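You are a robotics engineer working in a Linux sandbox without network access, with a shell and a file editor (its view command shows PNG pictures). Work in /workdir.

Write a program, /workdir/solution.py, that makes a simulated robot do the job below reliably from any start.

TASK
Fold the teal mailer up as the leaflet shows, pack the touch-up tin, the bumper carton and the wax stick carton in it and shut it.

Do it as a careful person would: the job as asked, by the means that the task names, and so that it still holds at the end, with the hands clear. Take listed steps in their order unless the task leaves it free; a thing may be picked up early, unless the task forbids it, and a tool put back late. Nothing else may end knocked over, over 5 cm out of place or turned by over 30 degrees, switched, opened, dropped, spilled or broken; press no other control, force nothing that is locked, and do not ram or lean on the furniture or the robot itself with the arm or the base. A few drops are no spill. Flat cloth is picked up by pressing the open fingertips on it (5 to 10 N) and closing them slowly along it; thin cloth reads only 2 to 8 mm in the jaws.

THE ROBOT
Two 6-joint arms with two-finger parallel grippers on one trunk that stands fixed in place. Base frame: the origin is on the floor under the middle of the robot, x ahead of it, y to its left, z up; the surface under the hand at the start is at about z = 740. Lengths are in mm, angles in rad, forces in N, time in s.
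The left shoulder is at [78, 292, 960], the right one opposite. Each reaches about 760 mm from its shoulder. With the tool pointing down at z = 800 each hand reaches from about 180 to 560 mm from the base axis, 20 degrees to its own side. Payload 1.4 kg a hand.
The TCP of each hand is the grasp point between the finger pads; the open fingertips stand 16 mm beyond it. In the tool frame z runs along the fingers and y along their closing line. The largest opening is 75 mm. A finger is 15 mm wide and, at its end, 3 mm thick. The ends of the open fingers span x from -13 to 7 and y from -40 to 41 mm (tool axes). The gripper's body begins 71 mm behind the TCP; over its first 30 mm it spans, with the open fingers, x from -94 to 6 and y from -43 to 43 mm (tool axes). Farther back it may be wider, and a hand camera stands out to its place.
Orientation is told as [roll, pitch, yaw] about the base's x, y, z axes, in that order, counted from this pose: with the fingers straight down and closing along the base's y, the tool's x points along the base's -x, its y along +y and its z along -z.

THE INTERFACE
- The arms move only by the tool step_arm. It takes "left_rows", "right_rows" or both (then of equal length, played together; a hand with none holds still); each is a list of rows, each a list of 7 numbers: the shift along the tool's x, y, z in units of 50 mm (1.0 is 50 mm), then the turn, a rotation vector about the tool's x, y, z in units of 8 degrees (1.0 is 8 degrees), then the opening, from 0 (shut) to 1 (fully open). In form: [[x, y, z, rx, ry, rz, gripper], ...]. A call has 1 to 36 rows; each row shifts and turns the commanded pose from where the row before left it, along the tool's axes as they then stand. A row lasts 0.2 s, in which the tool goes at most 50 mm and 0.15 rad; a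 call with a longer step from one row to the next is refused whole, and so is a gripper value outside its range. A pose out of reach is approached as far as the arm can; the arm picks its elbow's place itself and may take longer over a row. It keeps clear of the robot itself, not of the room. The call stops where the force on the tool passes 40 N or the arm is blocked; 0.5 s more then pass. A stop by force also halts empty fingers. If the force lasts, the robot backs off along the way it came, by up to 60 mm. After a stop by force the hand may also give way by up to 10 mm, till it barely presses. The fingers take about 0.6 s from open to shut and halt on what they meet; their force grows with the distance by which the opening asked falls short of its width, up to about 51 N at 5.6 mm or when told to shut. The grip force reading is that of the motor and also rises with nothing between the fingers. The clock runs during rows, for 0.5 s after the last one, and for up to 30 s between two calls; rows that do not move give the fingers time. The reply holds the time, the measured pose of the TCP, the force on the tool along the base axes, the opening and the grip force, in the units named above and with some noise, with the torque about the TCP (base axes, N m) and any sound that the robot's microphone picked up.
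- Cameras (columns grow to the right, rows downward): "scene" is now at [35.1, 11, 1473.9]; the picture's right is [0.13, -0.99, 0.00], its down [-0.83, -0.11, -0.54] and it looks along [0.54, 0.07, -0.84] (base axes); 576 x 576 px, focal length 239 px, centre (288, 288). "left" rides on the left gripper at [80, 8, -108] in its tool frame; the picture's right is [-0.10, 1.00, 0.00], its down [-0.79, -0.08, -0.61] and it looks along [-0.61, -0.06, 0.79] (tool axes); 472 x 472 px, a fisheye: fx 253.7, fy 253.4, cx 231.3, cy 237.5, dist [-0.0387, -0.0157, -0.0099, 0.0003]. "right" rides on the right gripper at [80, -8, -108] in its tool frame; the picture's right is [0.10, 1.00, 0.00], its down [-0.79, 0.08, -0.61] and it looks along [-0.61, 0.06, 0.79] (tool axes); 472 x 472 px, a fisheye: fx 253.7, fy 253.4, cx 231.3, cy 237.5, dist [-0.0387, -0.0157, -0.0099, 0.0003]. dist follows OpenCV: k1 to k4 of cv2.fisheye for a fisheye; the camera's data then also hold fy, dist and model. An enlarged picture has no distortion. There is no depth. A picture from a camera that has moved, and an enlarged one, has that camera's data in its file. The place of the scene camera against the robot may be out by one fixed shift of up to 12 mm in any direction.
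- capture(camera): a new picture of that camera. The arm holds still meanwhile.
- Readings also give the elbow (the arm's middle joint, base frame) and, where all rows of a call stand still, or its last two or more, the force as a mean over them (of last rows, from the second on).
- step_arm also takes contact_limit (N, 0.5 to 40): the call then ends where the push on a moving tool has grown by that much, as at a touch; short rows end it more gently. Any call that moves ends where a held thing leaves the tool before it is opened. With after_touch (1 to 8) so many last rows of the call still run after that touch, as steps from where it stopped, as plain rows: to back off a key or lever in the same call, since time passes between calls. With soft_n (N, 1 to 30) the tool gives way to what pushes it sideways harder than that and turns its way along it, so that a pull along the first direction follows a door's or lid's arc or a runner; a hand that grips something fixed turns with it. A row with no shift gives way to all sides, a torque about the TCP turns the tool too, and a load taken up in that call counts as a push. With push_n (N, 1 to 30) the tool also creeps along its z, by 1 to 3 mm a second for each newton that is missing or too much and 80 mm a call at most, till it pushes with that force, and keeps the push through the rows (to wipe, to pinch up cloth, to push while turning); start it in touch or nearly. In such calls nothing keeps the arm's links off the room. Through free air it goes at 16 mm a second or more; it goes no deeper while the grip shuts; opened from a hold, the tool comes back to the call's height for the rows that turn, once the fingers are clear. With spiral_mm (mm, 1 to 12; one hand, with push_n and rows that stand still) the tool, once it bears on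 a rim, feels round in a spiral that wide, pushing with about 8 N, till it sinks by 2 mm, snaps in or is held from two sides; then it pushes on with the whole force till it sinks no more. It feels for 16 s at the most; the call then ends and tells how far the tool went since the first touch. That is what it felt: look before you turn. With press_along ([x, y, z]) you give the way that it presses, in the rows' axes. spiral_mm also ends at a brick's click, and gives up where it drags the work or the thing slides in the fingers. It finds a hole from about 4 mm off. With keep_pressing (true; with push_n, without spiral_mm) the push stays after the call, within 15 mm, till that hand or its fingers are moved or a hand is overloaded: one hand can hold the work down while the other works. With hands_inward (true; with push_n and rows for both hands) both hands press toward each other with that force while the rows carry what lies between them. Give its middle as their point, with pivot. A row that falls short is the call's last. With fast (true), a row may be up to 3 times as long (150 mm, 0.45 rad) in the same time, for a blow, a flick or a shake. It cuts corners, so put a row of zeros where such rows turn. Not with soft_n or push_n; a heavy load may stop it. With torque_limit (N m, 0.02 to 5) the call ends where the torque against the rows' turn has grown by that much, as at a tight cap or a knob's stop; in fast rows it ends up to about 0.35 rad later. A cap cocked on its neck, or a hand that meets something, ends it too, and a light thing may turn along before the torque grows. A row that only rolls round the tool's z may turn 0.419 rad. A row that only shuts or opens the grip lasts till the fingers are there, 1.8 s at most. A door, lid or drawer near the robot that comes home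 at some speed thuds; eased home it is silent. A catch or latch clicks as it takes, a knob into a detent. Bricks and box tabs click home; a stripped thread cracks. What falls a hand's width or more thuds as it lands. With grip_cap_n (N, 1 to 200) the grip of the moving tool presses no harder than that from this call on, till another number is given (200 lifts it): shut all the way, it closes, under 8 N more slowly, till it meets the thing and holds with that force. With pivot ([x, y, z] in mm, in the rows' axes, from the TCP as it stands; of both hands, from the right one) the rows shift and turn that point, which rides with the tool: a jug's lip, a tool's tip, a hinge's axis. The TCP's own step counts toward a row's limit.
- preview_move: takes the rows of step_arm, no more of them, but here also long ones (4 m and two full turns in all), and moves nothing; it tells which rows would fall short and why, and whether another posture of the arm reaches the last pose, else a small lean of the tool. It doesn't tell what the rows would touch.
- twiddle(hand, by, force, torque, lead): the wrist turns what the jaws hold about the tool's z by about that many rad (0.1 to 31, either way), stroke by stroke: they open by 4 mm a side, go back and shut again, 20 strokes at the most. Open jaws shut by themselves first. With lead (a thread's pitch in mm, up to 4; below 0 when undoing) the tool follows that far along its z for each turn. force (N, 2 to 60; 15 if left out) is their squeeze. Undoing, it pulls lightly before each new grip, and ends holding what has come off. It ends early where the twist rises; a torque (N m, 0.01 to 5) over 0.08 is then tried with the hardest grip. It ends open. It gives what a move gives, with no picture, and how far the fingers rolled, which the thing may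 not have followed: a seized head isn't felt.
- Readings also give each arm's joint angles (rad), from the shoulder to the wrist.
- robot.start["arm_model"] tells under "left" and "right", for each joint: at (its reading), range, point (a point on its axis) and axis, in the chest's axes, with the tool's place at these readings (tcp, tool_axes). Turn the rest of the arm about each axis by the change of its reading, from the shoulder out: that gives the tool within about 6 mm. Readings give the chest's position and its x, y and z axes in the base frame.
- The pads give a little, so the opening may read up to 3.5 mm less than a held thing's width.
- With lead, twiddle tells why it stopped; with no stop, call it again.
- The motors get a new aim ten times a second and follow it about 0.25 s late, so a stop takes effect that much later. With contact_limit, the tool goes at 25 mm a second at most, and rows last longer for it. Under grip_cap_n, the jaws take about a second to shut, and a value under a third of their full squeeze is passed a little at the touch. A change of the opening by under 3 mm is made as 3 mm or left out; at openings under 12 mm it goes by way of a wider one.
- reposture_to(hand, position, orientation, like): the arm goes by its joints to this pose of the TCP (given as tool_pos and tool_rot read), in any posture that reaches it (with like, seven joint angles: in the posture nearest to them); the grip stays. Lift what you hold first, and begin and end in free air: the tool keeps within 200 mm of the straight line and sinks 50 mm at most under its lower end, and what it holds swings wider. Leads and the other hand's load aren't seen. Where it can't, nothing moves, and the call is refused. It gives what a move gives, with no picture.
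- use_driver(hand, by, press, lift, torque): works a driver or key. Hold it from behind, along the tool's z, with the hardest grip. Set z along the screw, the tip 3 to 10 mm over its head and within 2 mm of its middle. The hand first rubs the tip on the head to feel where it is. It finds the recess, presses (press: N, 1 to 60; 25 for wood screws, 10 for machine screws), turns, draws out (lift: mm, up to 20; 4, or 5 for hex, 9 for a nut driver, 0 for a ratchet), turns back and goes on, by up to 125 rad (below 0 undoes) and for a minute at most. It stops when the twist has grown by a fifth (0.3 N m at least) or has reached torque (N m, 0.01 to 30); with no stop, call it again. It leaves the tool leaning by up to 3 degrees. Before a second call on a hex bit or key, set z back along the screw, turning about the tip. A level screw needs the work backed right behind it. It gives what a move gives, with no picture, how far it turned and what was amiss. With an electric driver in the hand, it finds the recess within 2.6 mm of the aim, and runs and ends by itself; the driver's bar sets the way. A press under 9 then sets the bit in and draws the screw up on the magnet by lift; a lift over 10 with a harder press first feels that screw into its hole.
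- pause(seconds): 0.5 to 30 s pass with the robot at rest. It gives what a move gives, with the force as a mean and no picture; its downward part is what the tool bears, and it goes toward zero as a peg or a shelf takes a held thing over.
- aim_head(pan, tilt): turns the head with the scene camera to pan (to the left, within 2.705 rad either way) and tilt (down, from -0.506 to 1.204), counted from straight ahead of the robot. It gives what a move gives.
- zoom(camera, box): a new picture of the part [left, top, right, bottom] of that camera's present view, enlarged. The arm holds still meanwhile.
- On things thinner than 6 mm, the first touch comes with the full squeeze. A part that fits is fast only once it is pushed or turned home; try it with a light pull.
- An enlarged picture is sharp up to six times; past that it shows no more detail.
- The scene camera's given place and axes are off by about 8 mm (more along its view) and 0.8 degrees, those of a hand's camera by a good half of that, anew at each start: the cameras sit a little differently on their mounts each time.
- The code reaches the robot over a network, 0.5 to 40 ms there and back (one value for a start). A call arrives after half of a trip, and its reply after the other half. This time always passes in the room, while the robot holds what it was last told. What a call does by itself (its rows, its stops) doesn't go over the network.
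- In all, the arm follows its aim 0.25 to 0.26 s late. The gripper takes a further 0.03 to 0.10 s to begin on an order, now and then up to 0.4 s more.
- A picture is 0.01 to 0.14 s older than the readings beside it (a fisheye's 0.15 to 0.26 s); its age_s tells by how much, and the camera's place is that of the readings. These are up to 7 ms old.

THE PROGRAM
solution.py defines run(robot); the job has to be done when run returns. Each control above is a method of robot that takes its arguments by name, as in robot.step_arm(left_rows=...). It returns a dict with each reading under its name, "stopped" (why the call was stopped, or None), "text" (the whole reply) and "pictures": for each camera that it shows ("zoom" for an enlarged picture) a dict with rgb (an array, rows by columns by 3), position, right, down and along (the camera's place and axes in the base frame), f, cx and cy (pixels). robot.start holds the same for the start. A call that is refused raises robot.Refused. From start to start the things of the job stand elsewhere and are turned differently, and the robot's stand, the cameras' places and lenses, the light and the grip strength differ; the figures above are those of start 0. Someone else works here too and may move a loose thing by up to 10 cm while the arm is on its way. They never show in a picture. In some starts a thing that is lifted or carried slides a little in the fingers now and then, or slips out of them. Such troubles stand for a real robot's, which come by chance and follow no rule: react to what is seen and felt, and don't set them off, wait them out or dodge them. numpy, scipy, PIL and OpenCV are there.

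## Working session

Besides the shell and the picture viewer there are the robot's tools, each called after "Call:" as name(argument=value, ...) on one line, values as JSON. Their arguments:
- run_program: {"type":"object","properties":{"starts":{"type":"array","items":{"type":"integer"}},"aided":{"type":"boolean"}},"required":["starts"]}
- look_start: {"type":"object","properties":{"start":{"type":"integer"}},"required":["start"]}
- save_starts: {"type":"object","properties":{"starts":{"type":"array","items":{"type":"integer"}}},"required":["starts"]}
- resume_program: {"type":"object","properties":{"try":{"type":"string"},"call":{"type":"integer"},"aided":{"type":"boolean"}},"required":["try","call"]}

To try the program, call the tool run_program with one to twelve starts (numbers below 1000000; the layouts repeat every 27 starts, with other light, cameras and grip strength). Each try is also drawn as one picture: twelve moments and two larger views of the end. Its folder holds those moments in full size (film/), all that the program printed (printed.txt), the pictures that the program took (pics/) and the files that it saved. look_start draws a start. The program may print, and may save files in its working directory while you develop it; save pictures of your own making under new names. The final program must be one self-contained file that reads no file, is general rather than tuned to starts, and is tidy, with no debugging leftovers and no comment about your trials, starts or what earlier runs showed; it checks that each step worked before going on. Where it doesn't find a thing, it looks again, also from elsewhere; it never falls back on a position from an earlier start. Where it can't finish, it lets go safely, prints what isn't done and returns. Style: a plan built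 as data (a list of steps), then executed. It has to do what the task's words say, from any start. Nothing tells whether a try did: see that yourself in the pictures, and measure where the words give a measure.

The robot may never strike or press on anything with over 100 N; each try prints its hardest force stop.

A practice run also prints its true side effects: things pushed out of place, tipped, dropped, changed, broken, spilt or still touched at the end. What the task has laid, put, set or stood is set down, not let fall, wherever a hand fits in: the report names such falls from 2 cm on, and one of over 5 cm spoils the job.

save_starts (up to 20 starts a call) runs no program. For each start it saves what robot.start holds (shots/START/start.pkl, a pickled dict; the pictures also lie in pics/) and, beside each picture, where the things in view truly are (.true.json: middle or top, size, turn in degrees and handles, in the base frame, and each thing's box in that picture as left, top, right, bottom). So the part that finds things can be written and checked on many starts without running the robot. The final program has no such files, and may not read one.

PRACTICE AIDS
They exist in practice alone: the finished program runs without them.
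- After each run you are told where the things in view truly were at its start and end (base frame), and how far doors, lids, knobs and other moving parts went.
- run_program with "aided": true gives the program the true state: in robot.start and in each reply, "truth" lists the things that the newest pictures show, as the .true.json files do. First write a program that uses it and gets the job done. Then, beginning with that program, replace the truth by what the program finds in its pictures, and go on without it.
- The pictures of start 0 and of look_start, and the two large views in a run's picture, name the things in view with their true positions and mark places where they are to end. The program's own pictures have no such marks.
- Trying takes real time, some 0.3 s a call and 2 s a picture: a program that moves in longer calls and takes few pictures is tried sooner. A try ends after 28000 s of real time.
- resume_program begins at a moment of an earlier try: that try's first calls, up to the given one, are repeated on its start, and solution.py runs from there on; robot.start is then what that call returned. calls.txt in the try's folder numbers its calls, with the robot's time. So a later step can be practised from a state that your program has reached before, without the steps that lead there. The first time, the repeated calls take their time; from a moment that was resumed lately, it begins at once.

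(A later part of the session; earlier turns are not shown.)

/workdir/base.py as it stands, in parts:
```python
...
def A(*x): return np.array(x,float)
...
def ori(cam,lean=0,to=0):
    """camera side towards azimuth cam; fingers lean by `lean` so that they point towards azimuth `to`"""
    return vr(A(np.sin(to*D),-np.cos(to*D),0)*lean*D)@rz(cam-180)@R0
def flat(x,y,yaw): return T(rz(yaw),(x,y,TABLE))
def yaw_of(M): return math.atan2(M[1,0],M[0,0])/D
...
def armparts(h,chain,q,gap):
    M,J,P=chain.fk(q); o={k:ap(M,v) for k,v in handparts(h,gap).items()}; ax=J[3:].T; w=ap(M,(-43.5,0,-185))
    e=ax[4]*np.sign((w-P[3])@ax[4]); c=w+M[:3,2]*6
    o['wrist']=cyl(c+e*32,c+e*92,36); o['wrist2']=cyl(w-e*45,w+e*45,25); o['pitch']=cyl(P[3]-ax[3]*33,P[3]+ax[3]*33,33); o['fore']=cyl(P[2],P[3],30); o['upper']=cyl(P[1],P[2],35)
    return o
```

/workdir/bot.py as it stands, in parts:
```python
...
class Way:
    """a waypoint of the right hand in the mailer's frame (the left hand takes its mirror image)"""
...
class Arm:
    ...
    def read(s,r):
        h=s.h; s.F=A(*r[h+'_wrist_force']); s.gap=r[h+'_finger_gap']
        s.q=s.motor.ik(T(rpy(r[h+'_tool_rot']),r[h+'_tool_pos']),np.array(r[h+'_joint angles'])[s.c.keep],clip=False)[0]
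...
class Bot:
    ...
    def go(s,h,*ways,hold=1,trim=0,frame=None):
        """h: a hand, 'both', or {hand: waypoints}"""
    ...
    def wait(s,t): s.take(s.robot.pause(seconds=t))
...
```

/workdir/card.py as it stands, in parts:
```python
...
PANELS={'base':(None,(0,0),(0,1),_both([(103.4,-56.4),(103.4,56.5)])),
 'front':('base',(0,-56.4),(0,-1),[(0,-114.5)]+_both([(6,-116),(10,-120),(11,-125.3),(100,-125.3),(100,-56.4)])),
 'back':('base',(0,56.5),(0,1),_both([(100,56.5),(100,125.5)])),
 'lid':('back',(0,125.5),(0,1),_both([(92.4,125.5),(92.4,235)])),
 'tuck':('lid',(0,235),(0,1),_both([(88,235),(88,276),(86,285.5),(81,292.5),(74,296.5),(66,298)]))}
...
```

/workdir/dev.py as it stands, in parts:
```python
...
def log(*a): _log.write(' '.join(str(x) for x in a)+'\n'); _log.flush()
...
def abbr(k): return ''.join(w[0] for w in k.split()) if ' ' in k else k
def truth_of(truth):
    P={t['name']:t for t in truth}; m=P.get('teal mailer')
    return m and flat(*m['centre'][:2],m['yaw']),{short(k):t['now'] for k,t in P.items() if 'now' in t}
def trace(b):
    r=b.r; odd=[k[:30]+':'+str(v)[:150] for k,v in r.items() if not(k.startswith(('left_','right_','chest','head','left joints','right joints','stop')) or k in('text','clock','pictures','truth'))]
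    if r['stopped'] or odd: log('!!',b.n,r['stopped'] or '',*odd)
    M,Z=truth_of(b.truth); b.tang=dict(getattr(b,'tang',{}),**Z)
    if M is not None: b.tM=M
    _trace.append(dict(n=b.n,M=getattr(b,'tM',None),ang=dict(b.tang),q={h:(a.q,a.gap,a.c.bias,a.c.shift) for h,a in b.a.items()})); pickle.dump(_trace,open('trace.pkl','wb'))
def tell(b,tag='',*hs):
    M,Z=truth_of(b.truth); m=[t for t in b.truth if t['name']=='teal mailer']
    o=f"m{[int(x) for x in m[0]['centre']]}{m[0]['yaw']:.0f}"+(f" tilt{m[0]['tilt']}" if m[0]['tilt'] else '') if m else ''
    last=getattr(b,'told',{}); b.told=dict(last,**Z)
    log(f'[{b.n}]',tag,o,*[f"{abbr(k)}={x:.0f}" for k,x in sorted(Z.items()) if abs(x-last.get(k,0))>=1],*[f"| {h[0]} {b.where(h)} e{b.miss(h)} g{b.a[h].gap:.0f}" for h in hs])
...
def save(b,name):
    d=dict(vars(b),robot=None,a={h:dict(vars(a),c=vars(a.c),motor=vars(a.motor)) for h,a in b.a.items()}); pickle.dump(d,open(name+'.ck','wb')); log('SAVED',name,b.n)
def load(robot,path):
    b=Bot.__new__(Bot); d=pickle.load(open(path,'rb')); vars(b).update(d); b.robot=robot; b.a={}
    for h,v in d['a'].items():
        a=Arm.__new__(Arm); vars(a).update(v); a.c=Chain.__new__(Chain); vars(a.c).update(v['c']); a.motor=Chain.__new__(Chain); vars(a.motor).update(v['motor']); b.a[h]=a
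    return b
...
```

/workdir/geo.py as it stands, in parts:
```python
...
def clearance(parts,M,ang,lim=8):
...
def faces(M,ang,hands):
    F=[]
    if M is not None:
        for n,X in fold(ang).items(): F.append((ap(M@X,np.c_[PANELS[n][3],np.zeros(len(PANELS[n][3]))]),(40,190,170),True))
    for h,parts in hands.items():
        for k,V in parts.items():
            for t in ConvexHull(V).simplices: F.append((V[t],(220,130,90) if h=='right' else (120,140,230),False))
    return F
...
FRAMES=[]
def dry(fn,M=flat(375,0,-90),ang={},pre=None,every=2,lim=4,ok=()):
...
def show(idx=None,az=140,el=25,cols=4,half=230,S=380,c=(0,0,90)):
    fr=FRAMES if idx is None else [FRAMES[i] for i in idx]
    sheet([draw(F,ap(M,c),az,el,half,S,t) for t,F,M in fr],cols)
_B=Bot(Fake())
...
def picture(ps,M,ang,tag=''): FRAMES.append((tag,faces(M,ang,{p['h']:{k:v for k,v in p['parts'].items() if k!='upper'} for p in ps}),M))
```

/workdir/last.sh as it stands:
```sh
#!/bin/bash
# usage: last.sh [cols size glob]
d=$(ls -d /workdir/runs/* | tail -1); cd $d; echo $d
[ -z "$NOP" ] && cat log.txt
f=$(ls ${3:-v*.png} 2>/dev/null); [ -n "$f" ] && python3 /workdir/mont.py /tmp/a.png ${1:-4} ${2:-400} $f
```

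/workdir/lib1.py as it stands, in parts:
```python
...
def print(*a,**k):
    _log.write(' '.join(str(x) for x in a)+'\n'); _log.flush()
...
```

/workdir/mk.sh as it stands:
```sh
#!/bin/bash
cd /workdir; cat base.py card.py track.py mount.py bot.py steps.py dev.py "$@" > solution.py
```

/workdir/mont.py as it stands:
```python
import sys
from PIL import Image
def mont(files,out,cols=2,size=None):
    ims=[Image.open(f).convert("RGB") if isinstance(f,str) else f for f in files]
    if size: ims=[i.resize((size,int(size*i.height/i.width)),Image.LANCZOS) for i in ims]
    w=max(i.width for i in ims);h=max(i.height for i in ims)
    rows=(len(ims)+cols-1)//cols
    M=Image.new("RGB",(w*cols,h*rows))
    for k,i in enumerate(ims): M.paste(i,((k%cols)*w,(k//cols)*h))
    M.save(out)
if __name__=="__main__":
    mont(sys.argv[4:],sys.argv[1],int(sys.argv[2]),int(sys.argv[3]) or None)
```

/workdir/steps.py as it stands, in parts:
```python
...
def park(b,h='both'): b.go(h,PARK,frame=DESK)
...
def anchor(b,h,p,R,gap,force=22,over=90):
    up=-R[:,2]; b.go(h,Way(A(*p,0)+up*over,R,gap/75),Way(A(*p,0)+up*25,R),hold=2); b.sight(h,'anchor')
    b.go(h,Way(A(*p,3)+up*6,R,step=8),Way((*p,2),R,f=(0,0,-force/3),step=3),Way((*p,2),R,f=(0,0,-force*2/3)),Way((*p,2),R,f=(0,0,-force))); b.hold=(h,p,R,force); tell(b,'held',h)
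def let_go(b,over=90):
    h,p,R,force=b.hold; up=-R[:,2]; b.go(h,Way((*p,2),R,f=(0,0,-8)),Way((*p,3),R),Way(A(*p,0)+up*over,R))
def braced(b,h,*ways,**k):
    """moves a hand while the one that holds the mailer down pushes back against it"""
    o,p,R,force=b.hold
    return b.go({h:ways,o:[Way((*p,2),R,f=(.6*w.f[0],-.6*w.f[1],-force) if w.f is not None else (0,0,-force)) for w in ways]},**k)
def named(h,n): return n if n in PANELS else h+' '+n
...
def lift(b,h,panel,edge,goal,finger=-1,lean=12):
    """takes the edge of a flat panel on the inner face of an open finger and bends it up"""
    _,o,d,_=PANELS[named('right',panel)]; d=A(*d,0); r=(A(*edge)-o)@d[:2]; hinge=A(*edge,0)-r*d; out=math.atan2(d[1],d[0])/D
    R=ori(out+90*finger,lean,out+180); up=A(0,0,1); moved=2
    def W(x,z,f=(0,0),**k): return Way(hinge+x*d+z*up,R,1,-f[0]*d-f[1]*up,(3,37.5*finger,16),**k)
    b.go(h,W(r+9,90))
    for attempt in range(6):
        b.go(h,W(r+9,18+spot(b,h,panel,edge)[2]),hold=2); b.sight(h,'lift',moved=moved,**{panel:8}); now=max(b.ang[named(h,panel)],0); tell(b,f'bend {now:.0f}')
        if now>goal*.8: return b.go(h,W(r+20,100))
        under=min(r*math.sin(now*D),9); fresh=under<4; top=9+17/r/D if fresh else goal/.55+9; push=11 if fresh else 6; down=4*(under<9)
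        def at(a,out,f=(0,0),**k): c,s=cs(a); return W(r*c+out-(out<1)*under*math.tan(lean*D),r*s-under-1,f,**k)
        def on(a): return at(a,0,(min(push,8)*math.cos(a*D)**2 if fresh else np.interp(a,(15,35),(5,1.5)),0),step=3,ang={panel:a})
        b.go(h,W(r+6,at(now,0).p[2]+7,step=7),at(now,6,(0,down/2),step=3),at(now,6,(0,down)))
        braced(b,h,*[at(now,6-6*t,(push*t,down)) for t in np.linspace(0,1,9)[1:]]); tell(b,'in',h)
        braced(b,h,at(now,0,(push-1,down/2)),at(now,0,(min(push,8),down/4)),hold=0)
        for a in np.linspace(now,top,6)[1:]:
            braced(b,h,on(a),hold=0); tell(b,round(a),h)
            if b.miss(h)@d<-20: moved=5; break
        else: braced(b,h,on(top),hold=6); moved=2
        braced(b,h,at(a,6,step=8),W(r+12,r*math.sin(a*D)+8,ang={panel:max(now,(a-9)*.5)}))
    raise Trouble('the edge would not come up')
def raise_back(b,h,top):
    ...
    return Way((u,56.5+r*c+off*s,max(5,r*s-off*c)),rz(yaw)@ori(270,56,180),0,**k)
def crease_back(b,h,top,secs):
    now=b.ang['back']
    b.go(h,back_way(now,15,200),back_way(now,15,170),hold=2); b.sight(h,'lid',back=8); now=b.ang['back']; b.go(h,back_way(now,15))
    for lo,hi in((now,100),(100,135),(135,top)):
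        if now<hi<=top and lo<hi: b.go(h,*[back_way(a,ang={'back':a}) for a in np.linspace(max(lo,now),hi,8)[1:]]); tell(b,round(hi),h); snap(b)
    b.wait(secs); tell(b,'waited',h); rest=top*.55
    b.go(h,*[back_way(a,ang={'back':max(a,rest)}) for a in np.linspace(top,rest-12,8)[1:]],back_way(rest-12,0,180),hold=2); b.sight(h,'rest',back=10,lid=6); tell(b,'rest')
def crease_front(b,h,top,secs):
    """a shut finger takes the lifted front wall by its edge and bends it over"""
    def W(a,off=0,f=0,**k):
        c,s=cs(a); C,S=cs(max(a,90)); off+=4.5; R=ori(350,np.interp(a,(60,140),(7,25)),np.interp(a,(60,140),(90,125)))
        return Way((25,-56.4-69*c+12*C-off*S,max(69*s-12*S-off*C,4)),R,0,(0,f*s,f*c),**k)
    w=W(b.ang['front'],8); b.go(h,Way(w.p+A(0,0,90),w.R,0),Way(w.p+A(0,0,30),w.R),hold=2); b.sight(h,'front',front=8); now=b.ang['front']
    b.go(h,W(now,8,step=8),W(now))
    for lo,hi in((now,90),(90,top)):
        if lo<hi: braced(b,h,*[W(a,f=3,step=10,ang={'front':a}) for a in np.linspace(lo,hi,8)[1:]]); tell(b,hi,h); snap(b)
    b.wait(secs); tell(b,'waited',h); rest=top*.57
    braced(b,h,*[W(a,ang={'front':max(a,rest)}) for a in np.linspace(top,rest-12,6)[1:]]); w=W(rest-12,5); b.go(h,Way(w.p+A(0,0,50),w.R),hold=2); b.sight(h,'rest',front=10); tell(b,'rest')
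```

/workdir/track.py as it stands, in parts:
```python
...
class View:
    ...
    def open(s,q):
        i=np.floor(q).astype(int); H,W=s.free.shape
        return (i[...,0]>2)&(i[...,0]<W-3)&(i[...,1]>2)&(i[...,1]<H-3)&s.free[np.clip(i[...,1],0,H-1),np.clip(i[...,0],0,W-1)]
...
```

Call:
resume_program(try="041_start0", call=101, aided=true)

```text
start 0: the program ran to its end; ended at 272 s after 77 calls; force stops 0; side effects: kit box is still touched; picture: runs/042_start0/film.png
truly, at the start (base frame, mm): teal mailer middle [440.0, 57.0, 741.0], turned -71.0 degrees; touch-up tin middle [645.0, 437.0, 751.0], turned 155.0 degrees; teal mailer inside top [444.0, 58.0, 743.0], turned -71.0 degrees; bumper carton middle [640.0, -152.0, 750.0], turned 142.0 degrees; wax stick carton middle [466.0, -243.0, 749.0], turned 179.0 degrees; teal mailer right front ear middle [397.0, -91.0, 741.0], turned to -0.0 degrees (shut 90.0, open 0.0); teal mailer front wall middle [355.0, 26.0, 741.0], turned to 0.0 degrees (shut 90.0, open 0.0); teal mailer left front ear middle [314.0, 145.0, 741.0], turned to -0.0 degrees (shut 90.0, open 0.0); teal mailer right outer wall middle [486.0, -74.0, 741.0], turned to -0.0 degrees (shut 90.0, open 0.0); teal mailer right wall top middle [498.0, -109.0, 741.0], turned to 0.0 degrees (shut 90.0, open 0.0); teal mailer left wall top middle [382.0, 222.0, 741.0], turned to 0.0 degrees (shut 90.0, open 0.0); teal mailer left outer wall middle [394.0, 187.0, 741.0], turned to -0.0 degrees (shut 90.0, open 0.0); teal mailer left inner wall middle [369.0, 258.0, 741.0], turned to 0.0 degrees (shut 90.0, open 0.0); teal mailer right inner wall middle [511.0, -144.0, 741.0], turned to 0.0 degrees (shut 90.0, open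 0.0); teal mailer left back ear middle [483.0, 204.0, 741.0], turned to 0.0 degrees (shut 90.0, open 0.0); teal mailer right back ear middle [566.0, -32.0, 741.0], turned to 0.0 degrees (shut 90.0, open 0.0)
truly, at the end (base frame, mm): teal mailer middle [389.0, -15.0, 741.0], turned -87.0 degrees; teal mailer inside top [393.0, -14.0, 743.0], turned -87.0 degrees; bumper carton middle [640.0, -152.0, 750.0], turned 142.0 degrees; wax stick carton middle [491.0, -252.0, 749.0], turned -179.0 degrees; teal mailer left outer wall middle [383.0, 123.0, 742.0], turned to 0.0 degrees (shut 90.0, open 0.0); teal mailer left back ear middle [448.0, 113.0, 774.0], turned to -4.6 degrees (shut 90.0, open 0.0); teal mailer left front ear middle [294.0, 106.0, 745.0], turned to 0.9 degrees (shut 90.0, open 0.0); teal mailer back wall middle [452.0, -12.0, 776.0], turned to 79.5 degrees (shut 90.0, open 0.0); teal mailer right front ear middle [305.0, -143.0, 745.0], turned to 0.0 degrees (shut 90.0, open 0.0); teal mailer left wall top middle [381.0, 161.0, 742.0], turned to -0.1 degrees (shut 90.0, open 0.0); teal mailer front wall middle [298.0, -19.0, 745.0], turned to 6.2 degrees (shut 90.0, open 0.0); teal mailer left lid wing middle [458.0, 106.0, 864.0], turned to 0.0 degrees (shut 90.0, open 0.0); teal mailer left inner wall middle [379.0, 198.0, 742.0], turned to 0.0 degrees (shut 90.0, open 0.0); teal mailer lid middle [463.0, -11.0, 864.0], turned to 4.7 degrees (shut 90.0, open 0.0); teal mailer right outer wall middle [395.0, -152.0, 742.0], turned to 0.4 degrees (shut 90.0, open 0.0); teal mailer right wall top middle [397.0, -190.0, 742.0], turned to 0.3 degrees (shut 90.0, open 0.0)
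truly, parts that move: teal mailer right front ear turns from 90 (shut) to 0 (open) degrees: -0 at the start, -0 to 0.1 on the way, 0 at the end; teal mailer front wall turns from 90 (shut) to 0 (open) degrees: 0 at the start, 0 to 21.4 on the way, 6.2 at the end; teal mailer left front ear turns from 90 (shut) to 0 (open) degrees: -0 at the start, -0 to 1.1 on the way, 0.9 at the end; teal mailer right outer wall turns from 90 (shut) to 0 (open) degrees: -0 at the start, -0.1 to 0.7 on the way, 0.4 at the end; teal mailer right wall top turns from 90 (shut) to 0 (open) degrees: 0 at the start, -0.2 to 0.3 on the way, 0.3 at the end; teal mailer left wall top turns from 90 (shut) to 0 (open) degrees: 0 at the start, -0.1 to 0.1 on the way, -0.1 at the end; teal mailer left outer wall turns from 90 (shut) to 0 (open) degrees: -0 at the start, -0 to 0.6 on the way, 0 at the end; teal mailer left inner wall turns from 90 (shut) to 0 (open) degrees: 0 at the start, 0 to 0.2 on the way, 0 at the end
```

```bash
cd /workdir && ./last.sh 5 320
```

```text
/workdir/runs/042_start0
[104] see l anchor 187 0.78 [ 5.  -0.  -2.3] lbe:0/-5
[105] held m[379, -11, 741]-93 back=83 lid=5 | l [59.1 -9.6 -5.7] e[11.1 -7.6 -7.7] g0
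[108] see r lift 111 0.87 [ 1.8  2.3 -0.8] lbe:0/-5
[108] bend 0 m[379, -11, 741]-93
[110] in m[382, -12, 741]-91 back=80 front=1 | r [  85.8 -115.6   -2.4] e[ 5.8  9.6 -1.4] g75
[112] 5 m[382, -12, 741]-91 front=6 | r [  86.  -114.8    4.6] e[ 6.  10.2  0.1] g75
[113] 9 m[383, -12, 741]-91 front=10 | r [  86.1 -114.1    8.9] e[ 6.1 10.2 -1. ] g75
[114] 14 m[383, -12, 741]-91 front=13 | r [  86.2 -113.6   12.6] e[ 6.2  9.6 -2.7] g75
[115] 19 m[383, -12, 741]-91 front=17 | r [  86.6 -112.2   17.3] e[ 6.6  9.4 -3.3] g75
[116] 23 m[383, -12, 741]-91 front=21 | r [  86.4 -110.7   22.2] e[ 6.4  9.  -3.5] g75
[120] see r lift 130 0.9 [-6.2 -7.1 -1. ] lbe:0/-5
[120] bend 7 m[383, -12, 741]-91 front=6
[122] in m[383, -12, 741]-90 | r [  75.9 -120.7   -3.8] e[-4.1  2.3 -2.8] g75
[124] 17 m[383, -12, 741]-90 front=16 | r [  76.3 -117.7    8.7] e[-3.7  2.7 -2.8] g75
[125] 28 m[384, -12, 741]-90 front=21 | r [  78.5 -116.9   20.3] e[-1.5 -1.5 -2.9] g75
[126] 39 m[384, -12, 741]-90 front=6 | r [  72.7 -103.    37.4] e[-7.3  5.4  3.6] g75
[127] 49 m[384, -12, 741]-90 | r [ 72.5 -93.7  45. ] e[-7.5  5.9  2. ] g75
[128] 60 m[384, -12, 741]-90 | r [ 73.  -81.8  53.2] e[-7.   7.4  2.8] g75
[132] see r lift 156 0.98 [-2.5 -2.3 -0.8] lbe:0/-5 front:9/6
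[132] bend 9 m[384, -12, 741]-90
[134] in m[385, -13, 741]-90 front=8 | r [  78.6 -121.1    3.7] e[-1.4  1.5  3.2] g75
[136] 19 m[385, -13, 741]-90 front=14 | r [  78.9 -119.5   12. ] e[-1.1  0.1 -0.5] g75
[137] 29 m[385, -13, 741]-89 front=21 | r [  79.6 -117.1   20.7] e[-0.4 -2.5 -3. ] g75
[138] 39 m[385, -13, 741]-89 front=6 | r [  73.9 -103.    37.3] e[-6.1  4.6  3.5] g75
[139] 50 m[385, -13, 741]-89 | r [ 74.2 -93.9  43.8] e[-5.8  5.2  1.2] g75
[140] 60 m[385, -13, 741]-89 | r [ 73.3 -81.6  52.2] e[-6.7  7.4  2.5] g75
[144] see r lift 151 0.94 [-2.2 -2.6 -0.5] lbe:0/-5 front:9/6
[144] bend 9 m[385, -13, 741]-89
[146] in m[386, -13, 741]-89 front=8 | r [  78.5 -121.     3.7] e[-1.5  1.5  3. ] g75
[148] 19 m[386, -14, 741]-89 front=13 | r [  79.2 -119.6   11.3] e[-0.8  0.  -1.3] g75
[149] 29 m[387, -14, 741]-89 front=20 | r [  79.4 -117.4   19.8] e[-0.6 -2.9 -3.9] g75
[150] 40 m[387, -14, 741]-89 front=6 | r [  76.8 -103.5   37.7] e[-3.2  4.1  3.9] g75
[151] 50 m[387, -14, 741]-89 | r [ 73.5 -92.9  45.4] e[-6.5  6.1  2.9] g75
[152] 60 m[387, -14, 741]-89 | r [ 72.2 -80.9  54. ] e[-7.8  8.1  4.3] g75
[156] see r lift 156 0.96 [-2.4 -2.7 -0.2] lbe:0/-5 front:9/6
[156] bend 9 m[387, -14, 741]-89
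[158] in m[387, -14, 741]-88 | r [  79.3 -122.4    3. ] e[-0.7  0.1  2.6] g75
[160] 19 m[388, -14, 741]-88 front=13 | r [  79.8 -120.2   12.3] e[-0.2 -0.6 -0. ] g75
[161] 29 m[388, -14, 741]-88 front=20 | r [  80.4 -118.8   20.5] e[ 0.4 -4.2 -3.1] g75
[162] 39 m[388, -14, 741]-88 front=6 | r [  74.4 -102.8   37.9] e[-5.6  4.9  4.1] g75
[163] 50 m[388, -14, 741]-88 | r [ 74.1 -91.5  46.6] e[-5.9  7.6  4.1] g75
[164] 60 m[388, -14, 741]-88 | r [ 75.  -82.4  52.7] e[-5.   6.6  3.1] g75
[168] see r lift 151 0.94 [-2.  -1.8 -0.1] lbe:0/-5 front:9/6
[168] bend 9 m[388, -14, 741]-88
[170] in m[388, -14, 741]-88 | r [  79.5 -122.4    4.5] e[-0.5  0.1  3.6] g75
[172] 19 m[389, -14, 741]-88 front=13 | r [  79.7 -120.5   12.4] e[-0.3 -1.  -0.4] g75
[173] 29 m[389, -14, 741]-87 front=20 | r [  80.3 -118.4   20.8] e[ 0.3 -3.9 -3.1] g75
[174] 40 m[389, -14, 741]-87 front=6 | r [  74.6 -102.5   37.8] e[-5.4  5.   3.9] g75
[175] 50 m[389, -14, 741]-87 | r [ 73.1 -91.9  47.8] e[-6.9  7.1  5.2] g75
[176] 60 m[389, -14, 741]-87 | r [ 74.5 -81.2  54.4] e[-5.5  7.9  4.8] g75
TROUBLE the edge would not come up
```

View /tmp/a.png

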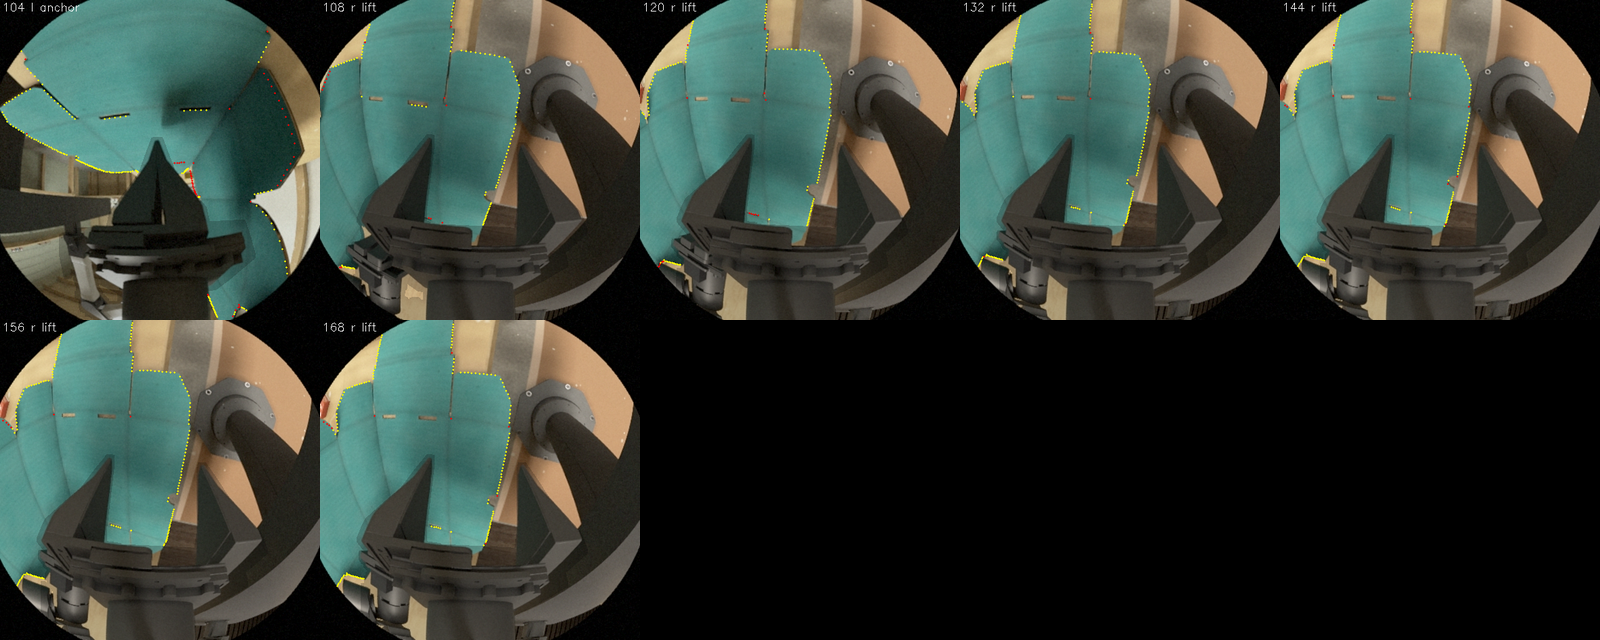

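```bash
cd /workdir && cat > tr.py <<'E'
import geo; from geo import *
import glob
def trace_of(run=None): return pickle.load(open((run or sorted(glob.glob('/workdir/runs/*'))[-1])+'/trace.pkl','rb'))
def frame(t):
    H={}
    for h,(q,g,bias,shift) in t['q'].items():
        c=geo._B.a[h].c; c.bias,c.shift=bias,shift; H[h]={k:v for k,v in armparts(h,c,q,g).items() if k!='upper'}
    return H
if __name__=='__main__':
    lo,hi=int(sys.argv[1]),int(sys.argv[2])
    for t in trace_of():
        if lo<=t['n']<=hi:
            H=frame(t); print(t['n'],t['M'][:2,3],round(yaw_of(t['M'])),*[f"{h[0]}:{k}/{abbr(n)}={d:.0f}" for h in H for (k,n),d in clearance(H[h],t['M'],t['ang'],10).items()])
            FRAMES.append((str(t['n']),faces(t['M'],t['ang'],H),t['M']))
    if len(sys.argv)>3: show(az=float(sys.argv[3]),el=float(sys.argv[4]),half=200)
E
python3 tr.py 102 107
```

```text
102 [377.   1.] -90
103 [377.   1.] -90
105 [379. -11.] -93 l:f+0/base=-3 l:f-0/base=-2
106 [379. -11.] -93 l:f+0/base=-3 l:f-0/base=-2
107 [379. -11.] -93 l:f+0/base=-3 l:f-0/base=-2
```

```bash
cd /workdir && python3 - <<'E'
s=open('steps.py').read()
s=s.replace("Way((*p,2),R,f=(0,0,-force/3),step=3),Way((*p,2),R,f=(0,0,-force*2/3)),Way((*p,2),R,f=(0,0,-force)))","*[Way((*p,2),R,f=(0,0,-force*t*t),step=3) for t in np.linspace(.2,1,9)])")
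s=s.replace("b.go(h,Way((*p,2),R,f=(0,0,-8)),Way((*p,3),R),","b.go(h,*[Way((*p,2),R,f=(0,0,-force*t*t)) for t in np.linspace(.8,.2,5)],Way((*p,4),R),")
s=s.replace("(min(push,8)*math.cos(a*D)**2 if fresh else np.interp(a,(15,35),(5,1.5)),0)","(min(8,1.2*need/math.sin(max(a,5)*D)),0)").replace("push=11 if fresh else 6; down","push=11 if fresh else 8; down")
s=s.replace("up=A(0,0,1); moved=2","up=A(0,0,1); moved=2; need=np.ptp(np.array(outline)@A(d[1],-d[0]))/r").replace("_,o,d,_=PANELS[named('right',panel)]; d=A(*d,0)","_,o,d,outline=PANELS[named('right',panel)]; d=A(*d,0)")
s=s.replace("braced(b,h,on(a),hold=0); tell(b,round(a),h)\n","braced(b,h,on(a),hold=0)\n").replace("else: braced(b,h,on(top),hold=6); moved=2\n","else: braced(b,h,on(top),hold=6); moved=2\n        tell(b,round(a),h)\n")
open('steps.py','w').write(s)
E
cat > e16.py <<'E'
def main(robot):
    b=load(robot,'/workdir/runs/041_start0/c5.ck'); park(b,'right')
    anchor(b,'left',(58,-5),ori(0,34,180),0,22,130); lift(b,'right','front',(80,-125.3),28,1); let_go(b,150); save(b,'c6')
    anchor(b,'left',(216,0),ori(270),62); crease_front(b,'right',143,10); let_go(b); save(b,'c7')
E
./mk.sh e16.py
```

```text
(no output)
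```

Call:
resume_program(try="041_start0", call=101, aided=true)

```text
start 0: the program ran to its end; ended at 237 s after 47 calls; force stops 0; side effects: kit box left inner is still touched; picture: runs/043_start0/film.png
truly, at the start (base frame, mm): teal mailer middle [440.0, 57.0, 741.0], turned -71.0 degrees; touch-up tin middle [645.0, 437.0, 751.0], turned 155.0 degrees; teal mailer inside top [444.0, 58.0, 743.0], turned -71.0 degrees; bumper carton middle [640.0, -152.0, 750.0], turned 142.0 degrees; wax stick carton middle [466.0, -243.0, 749.0], turned 179.0 degrees; teal mailer right front ear middle [397.0, -91.0, 741.0], turned to -0.0 degrees (shut 90.0, open 0.0); teal mailer front wall middle [355.0, 26.0, 741.0], turned to 0.0 degrees (shut 90.0, open 0.0); teal mailer left front ear middle [314.0, 145.0, 741.0], turned to -0.0 degrees (shut 90.0, open 0.0); teal mailer right outer wall middle [486.0, -74.0, 741.0], turned to -0.0 degrees (shut 90.0, open 0.0); teal mailer right wall top middle [498.0, -109.0, 741.0], turned to 0.0 degrees (shut 90.0, open 0.0); teal mailer left wall top middle [382.0, 222.0, 741.0], turned to 0.0 degrees (shut 90.0, open 0.0); teal mailer left outer wall middle [394.0, 187.0, 741.0], turned to -0.0 degrees (shut 90.0, open 0.0); teal mailer left inner wall middle [369.0, 258.0, 741.0], turned to 0.0 degrees (shut 90.0, open 0.0); teal mailer right inner wall middle [511.0, -144.0, 741.0], turned to 0.0 degrees (shut 90.0, open 0.0); teal mailer left back ear middle [483.0, 204.0, 741.0], turned to 0.0 degrees (shut 90.0, open 0.0); teal mailer right back ear middle [566.0, -32.0, 741.0], turned to 0.0 degrees (shut 90.0, open 0.0)
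truly, at the end (base frame, mm): teal mailer middle [441.0, 4.0, 742.0], turned -71.0 degrees; touch-up tin middle [645.0, 437.0, 751.0], turned 155.0 degrees; teal mailer inside top [445.0, 5.0, 744.0], turned -71.0 degrees; bumper carton middle [640.0, -152.0, 750.0], turned 142.0 degrees; wax stick carton middle [519.0, -251.0, 749.0], turned 175.0 degrees; teal mailer left inner wall middle [371.0, 205.0, 741.0], turned to 0.5 degrees (shut 90.0, open 0.0); teal mailer left wall top middle [383.0, 170.0, 741.0], turned to -0.4 degrees (shut 90.0, open 0.0); teal mailer left outer wall middle [395.0, 134.0, 742.0], turned to 0.3 degrees (shut 90.0, open 0.0); teal mailer left back ear middle [462.0, 144.0, 773.0], turned to -4.6 degrees (shut 90.0, open 0.0); teal mailer front wall middle [359.0, -24.0, 759.0], turned to 29.2 degrees (shut 90.0, open 0.0); teal mailer left front ear middle [319.0, 94.0, 758.0], turned to 1.0 degrees (shut 90.0, open 0.0); teal mailer left lid wing middle [476.0, 142.0, 863.0], turned to 0.0 degrees (shut 90.0, open 0.0); teal mailer right front ear middle [401.0, -142.0, 759.0], turned to 0.5 degrees (shut 90.0, open 0.0); teal mailer lid middle [515.0, 31.0, 864.0], turned to 4.5 degrees (shut 90.0, open 0.0); teal mailer back wall middle [501.0, 25.0, 776.0], turned to 77.6 degrees (shut 90.0, open 0.0); teal mailer right outer wall middle [486.0, -126.0, 746.0], turned to 4.4 degrees (shut 90.0, open 0.0)
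truly, parts that move: teal mailer right front ear turns from 90 (shut) to 0 (open) degrees: -0 at the start, -0 to 0.5 on the way, 0.5 at the end; teal mailer front wall turns from 90 (shut) to 0 (open) degrees: 0 at the start, 0 to 55.3 on the way, 29.2 at the end; teal mailer left front ear turns from 90 (shut) to 0 (open) degrees: -0 at the start, -0 to 1.1 on the way, 1 at the end; teal mailer right outer wall turns from 90 (shut) to 0 (open) degrees: -0 at the start, -0.4 to 4.4 on the way, 4.4 at the end; teal mailer right wall top turns from 90 (shut) to 0 (open) degrees: 0 at the start, 0 to 0.4 on the way, 0.4 at the end; teal mailer left wall top turns from 90 (shut) to 0 (open) degrees: 0 at the start, -0.6 to 1.1 on the way, -0.4 at the end; teal mailer left outer wall turns from 90 (shut) to 0 (open) degrees: -0 at the start, -0 to 0.9 on the way, 0.3 at the end; teal mailer left inner wall turns from 90 (shut) to 0 (open) degrees: 0 at the start, 0 to 1.1 on the way, 0.5 at the end
```

```bash
cd /workdir && ./last.sh 5 320
```

```text
/workdir/runs/043_start0
[104] see l anchor 160 0.75 [ 5.2 -1.3 -2.4] lbe:0/-5 lid:2/5
[105] held m[378, -5, 741]-91 back=79 lid=5 | l [63.5 -5.4 -0.1] e[ 5.5 -0.4 -2.1] g0
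[108] see r lift 110 0.88 [ 3.6  1.  -1.1] lbe:0/-5 back:82/78 lid:2/5
[108] bend 2 m[378, -5, 741]-91
[110] in m[383, -4, 741]-88 front=1 | r [  87.5 -111.8   -2.2] e[ 7.5 13.  -1.2] g75
[117] 23 m[384, -4, 741]-88 front=20 | r [  88.  -106.7   21.6] e[ 8.  12.6 -2.5] g75
[120] see r lift 125 0.89 [ -8.3 -11.3  -1. ] lbe:0/-5 lid:2/5
[120] bend 7 m[384, -4, 741]-88 front=5
[122] in m[385, -4, 741]-87 | r [  77.3 -118.2   -3.3] e[-2.7  4.9 -2.3] g75
[129] 60 m[389, -5, 741]-85 front=55 | r [ 81.2 -84.9  47.6] e[ 1.2  4.3 -2.8] g75
[132] see r lift 146 0.97 [-7.4 -9.  -0.8] lbe:0/-5 lid:2/4
[132] bend 27 m[389, -5, 741]-85 front=27
SAVED c6 134
[136] see l anchor 98 0.96 [ 0.2 -0.7  1.4] lbe:0/-5
[137] held m[389, -5, 742]-85 | l [218.7  -1.3  -0.1] e[ 2.7 -1.3 -2.1] g61
[139] see r front 116 0.89 [ 3.9  3.  -0.5] lbe:0/-5
[141] 90 m[417, -1, 750]-77 tilt3 front=54 lt=1 | r [ 35.4 -67.6  53.1] e[10.4 -6.7 -3.9] g0
[143] 143 m[440, 4, 741]-71 lt=-0 ro=2 | r [ 35.5 -38.3  30.6] e[ 10.5 -24.7  -7.3] g0
[145] waited m[441, 4, 741]-71 front=52 | r [ 35.9 -37.9  29.5] e[ 10.9 -24.4  -8.4] g0
[148] see r rest 36 0.15 [0. 0. 0.] lbe:0/-5 front:82/29 lid:2/4 ro:0/4
TROUBLE lost sight of the mailer
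```

View /tmp/a.png

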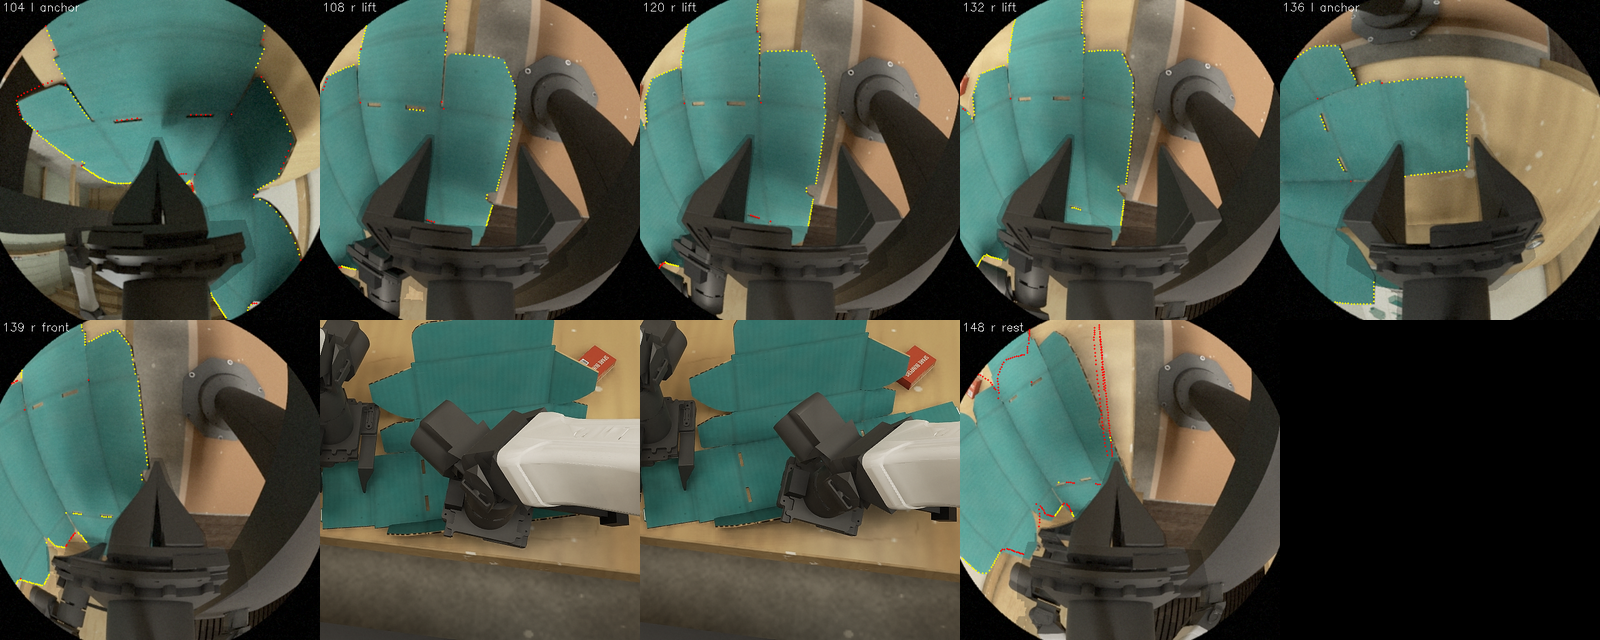

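```bash
cd /workdir && python3 - <<'E'
from tr import *
for r in('042_start0','043_start0'):
    T_=trace_of('/workdir/runs/'+r); print([(t['n'],t['ang'].get('back')) for t in T_[:14]], [t['ang'].get('back') for t in T_[14::6]])
t=[t for t in trace_of('/workdir/runs/043_start0') if t['n']==105][0]; H=frame(t); print({k:round(d) for k,d in clearance(H['left'],t['M'],t['ang'],30).items()})
E
sed -n '98,112p' runs/043_start0/calls.txt | cut -c1-100
```

```text
[(102, 84.7), (103, 84.5), (105, 82.7), (106, 82.7), (107, 82.6), (109, 82.6), (110, 80.3), (111, 80.2), (112, 80.2), (113, 80.2), (114, 80.2), (115, 80.2), (116, 80.2), (117, 80.2)] [79.8, 79.5, 79.5, 79.5, 79.5, 79.5, 79.5, 79.5, 79.5, 79.5]
[(102, 84.7), (103, 82.7), (105, 78.6), (106, 78.5), (107, 78.5), (109, 78.5), (110, 78.1), (111, 78.1), (112, 78.1), (113, 78.1), (114, 78.1), (115, 78.1), (116, 78.1), (117, 78.1)] [78.0, 78.0, 78.0, 78.0]
{('f+0', 'base'): -2, ('f+0', 'left outer'): 25, ('f-0', 'base'): -3, ('f-0', 'left outer'): 25, ('rail', 'back'): 30, ('rail', 'left back ear'): 30}
98 145.3 s pause
99 148.7 s step_arm
100 148.7 s capture
101 151.1 s step_arm
102 153.4 s step_arm
103 158.6 s step_arm
104 158.6 s capture
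105 162.3 s step_arm
106 166.2 s step_arm
107 167.7 s step_arm
108 167.8 s capture
109 169.9 s step_arm
110 172.2 s step_arm
111 173.2 s step_arm
112 174.1 s step_arm
```

```bash
cd /workdir && ls runs/043_start0/film | head -20; python3 mont.py /tmp/a.png 2 760 $(ls runs/043_start0/film/*.png | sed -n '1,2p')
```

```text
00_149s.png
01_159s.png
02_168s.png
03_168s.png
04_177s.png
05_187s.png
06_198s.png
07_210s.png
08_221s.png
09_221s.png
10_234s.png
11_237s.png
```

View /tmp/a.png

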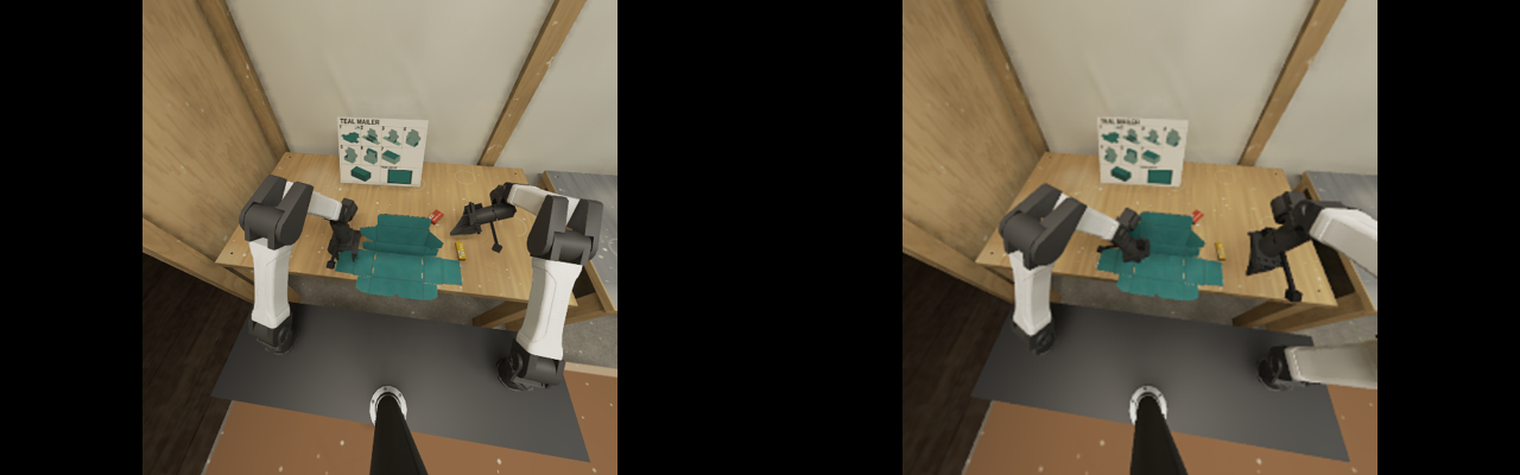

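```bash
cd /workdir && cat > e17.py <<'E'
def main(robot):
    b=load(robot,'/workdir/runs/041_start0/c5.ck')
    def ang(t):
        Z={}
        for c in('scene','left'): b.picture(c); Z.update(truth_of(b.truth)[1])
        log(t,b.r['clock'],Z.get('back'),Z.get('lid'))
    b.go('right',Way((260,60,170),ori(270,10,150))); ang('start')
    for i in range(3): b.wait(12); ang('wait')
    anchor(b,'left',(216,0),ori(270),50); ang('anchored')
    for d in(15,-15): b.go('left',Way((216+d,0,2),ori(270),f=(d/2,0,-10),step=4)); ang('slid')
    let_go(b); ang('free')
    for secs in(25,):
        crease_back(b,'right',147,secs); b.go('right',Way((260,60,170),ori(270,10,150))); ang('again')
        b.wait(20); ang('wait')
E
sed -i 's/^def crease_back(b,h,top,secs):/def crease_back(b,h,top,secs):/' steps.py; sed -i 's/^    let_go(b); ang(.free.)/    let_go(b); ang("free"); anchor(b,"left",(210,0),ori(270),50)/' e17.py; ./mk.sh e17.py
```

```text
(no output)
```

Call:
resume_program(try="041_start0", call=101, aided=true)

```text
start 0: the program ran to its end; ended at 273 s after 47 calls; force stops 0; side effects: kit box left inner is still touched; picture: runs/044_start0/film.png
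truly, at the start (base frame, mm): teal mailer middle [440.0, 57.0, 741.0], turned -71.0 degrees; touch-up tin middle [645.0, 437.0, 751.0], turned 155.0 degrees; teal mailer inside top [444.0, 58.0, 743.0], turned -71.0 degrees; bumper carton middle [640.0, -152.0, 750.0], turned 142.0 degrees; wax stick carton middle [466.0, -243.0, 749.0], turned 179.0 degrees; teal mailer right front ear middle [397.0, -91.0, 741.0], turned to -0.0 degrees (shut 90.0, open 0.0); teal mailer front wall middle [355.0, 26.0, 741.0], turned to 0.0 degrees (shut 90.0, open 0.0); teal mailer left front ear middle [314.0, 145.0, 741.0], turned to -0.0 degrees (shut 90.0, open 0.0); teal mailer right outer wall middle [486.0, -74.0, 741.0], turned to -0.0 degrees (shut 90.0, open 0.0); teal mailer right wall top middle [498.0, -109.0, 741.0], turned to 0.0 degrees (shut 90.0, open 0.0); teal mailer left wall top middle [382.0, 222.0, 741.0], turned to 0.0 degrees (shut 90.0, open 0.0); teal mailer left outer wall middle [394.0, 187.0, 741.0], turned to -0.0 degrees (shut 90.0, open 0.0); teal mailer left inner wall middle [369.0, 258.0, 741.0], turned to 0.0 degrees (shut 90.0, open 0.0); teal mailer right inner wall middle [511.0, -144.0, 741.0], turned to 0.0 degrees (shut 90.0, open 0.0); teal mailer left back ear middle [483.0, 204.0, 741.0], turned to 0.0 degrees (shut 90.0, open 0.0); teal mailer right back ear middle [566.0, -32.0, 741.0], turned to 0.0 degrees (shut 90.0, open 0.0)
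truly, at the end (base frame, mm): teal mailer middle [376.0, -11.0, 741.0], turned -90.0 degrees; touch-up tin middle [645.0, 437.0, 751.0], turned 155.0 degrees; teal mailer inside top [380.0, -11.0, 743.0], turned -90.0 degrees; bumper carton middle [640.0, -152.0, 750.0], turned 142.0 degrees; wax stick carton middle [471.0, -250.0, 749.0], turned -174.0 degrees; teal mailer left inner wall middle [377.0, 202.0, 741.0], turned to 0.2 degrees (shut 90.0, open 0.0); teal mailer left wall top middle [376.0, 165.0, 741.0], turned to -0.2 degrees (shut 90.0, open 0.0); teal mailer left outer wall middle [376.0, 127.0, 741.0], turned to -0.0 degrees (shut 90.0, open 0.0); teal mailer left back ear middle [438.0, 114.0, 774.0], turned to -5.0 degrees (shut 90.0, open 0.0); teal mailer left front ear middle [287.0, 114.0, 742.0], turned to 0.9 degrees (shut 90.0, open 0.0); teal mailer left lid wing middle [439.0, 106.0, 865.0], turned to 0.0 degrees (shut 90.0, open 0.0); teal mailer right lid wing middle [426.0, -126.0, 865.0], turned to 29.3 degrees (shut 90.0, open 0.0); teal mailer right inner wall middle [375.0, -224.0, 742.0], turned to 0.3 degrees (shut 90.0, open 0.0); teal mailer right back ear middle [437.0, -136.0, 774.0], turned to -5.0 degrees (shut 90.0, open 0.0); teal mailer right wall top middle [375.0, -187.0, 742.0], turned to 0.1 degrees (shut 90.0, open 0.0); teal mailer back wall middle [436.0, -11.0, 776.0], turned to 84.6 degrees (shut 90.0, open 0.0)
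truly, parts that move: teal mailer right front ear turns from 90 (shut) to 0 (open) degrees: -0 at the start, -0 to -0 on the way, 0 at the end; teal mailer front wall turns from 90 (shut) to 0 (open) degrees: 0 at the start, 0 to 0 on the way, 0 at the end; teal mailer left front ear turns from 90 (shut) to 0 (open) degrees: -0 at the start, -0 to 1.1 on the way, 0.9 at the end; teal mailer right outer wall turns from 90 (shut) to 0 (open) degrees: -0 at the start, -0 to -0 on the way, 0 at the end; teal mailer right wall top turns from 90 (shut) to 0 (open) degrees: 0 at the start, 0 to 0.1 on the way, 0.1 at the end; teal mailer left wall top turns from 90 (shut) to 0 (open) degrees: 0 at the start, -0.3 to 0 on the way, -0.2 at the end; teal mailer left outer wall turns from 90 (shut) to 0 (open) degrees: -0 at the start, -0 to -0 on the way, -0 at the end; teal mailer left inner wall turns from 90 (shut) to 0 (open) degrees: 0 at the start, 0 to 0.3 on the way, 0.2 at the end
```

```bash
cd /workdir && cat $(ls -d runs/* | tail -1)/log.txt
```

```text
start 153.4 None 5.3
wait 165.9 None 5.3
wait 178.5 None 5.3
wait 191.1 None 5.3
[115] see l anchor 102 0.96 [ 0.1 -0.2 -0.4] lbe:0/-5 rbe:0/-5
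[116] held m[377, 1, 742]-90 back=85 | l [215.4  -2.8   1.5] e[-0.6 -2.8 -0.5] g50
anchored 196.6 84.7 None
slid 198.1 80.7 None
slid 200.5 None None
free 203.3 None None
[129] see l anchor 55 0.51 [ 2.1 -1.4  0.9] lbe:0/-5 rbe:0/-5
[130] held m[376, -11, 742]-90 | l [208.9  -1.8   2. ] e[-1.1 -1.8 -0. ] g50
[132] see r lid 244 0.79 [-8.1  0.3 -0.9] rbe:0/-5 lbe:0/-5
[134] 100 m[376, -11, 741]-90 back=98 lid=4 | r [ 77.8  41.1 118.7] e[-0.2  0.6 -0.3] g0
[136] 135 m[376, -11, 741]-90 back=133 lid=6 | r [ 77.6 -19.8  84.6] e[-0.4 -0.3  1.6] g0
[138] 147 m[376, -11, 741]-90 back=139 lbe=-6 lid=10 rbe=-6 | r [ 76.3 -24.7  68.9] e[-1.7  5.4  6.7] g0
[140] waited m[376, -11, 741]-90 back=140 lbe=-9 rbe=-9 | r [ 75.4 -26.   66.9] e[-2.6  4.1  4.7] g0
[142] see r rest 142 0.81 [-2.8  1.1  0.9] lbe:0/-5 rbe:0/-5
[142] rest m[376, -11, 741]-90 lbe=-5 rbe=-5
again 252.4 84.7 None
wait 273.0 84.6 None
```

```bash
cd /workdir
sed -i 's/return Way((25,-56.4-69\*c/return Way((u,-56.4-69*c/; s/def crease_front(b,h,top,secs):/def crease_front(b,h,top,secs,u=-45):/' steps.py
cat > d1.py <<'E'
import geo; from geo import *
def f(b):
    anchor(b,'left',(174,8),ori(0,35,180),50,26,110); crease_front(b,'right',143,10); let_go(b)
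dry(f,M=flat(380,0,-90),ang={'right wing':29,'back':85,'lid':4,'front':27},pre=park,ok=('inner','top','base','front','outer'),lim=12); show(az=250,el=30)
E
python3 d1.py
```

```text
see anchor l:f+2/lw=5 l:rail/lw=11
held l:f+2/lw=5 l:rail/lw=11
see front l:f+2/lw=5 l:rail/lw=11 body r=17
90 l:f+2/lw=5 l:rail/lw=11 body r=15
143 l:f+2/lw=5 l:rail/lw=11
see rest l:f+2/lw=5 l:rail/lw=11
end l:f+2/lw=5 l:rail/lw=11
```

```bash
cd /workdir && cat > e16.py <<'E'
def main(robot):
    b=load(robot,'/workdir/runs/043_start0/c6.ck')
    anchor(b,'left',(174,2),ori(0,35,180),44,26,110); crease_front(b,'right',143,8); let_go(b); save(b,'c7')
E
./mk.sh e16.py
```

```text
(no output)
```

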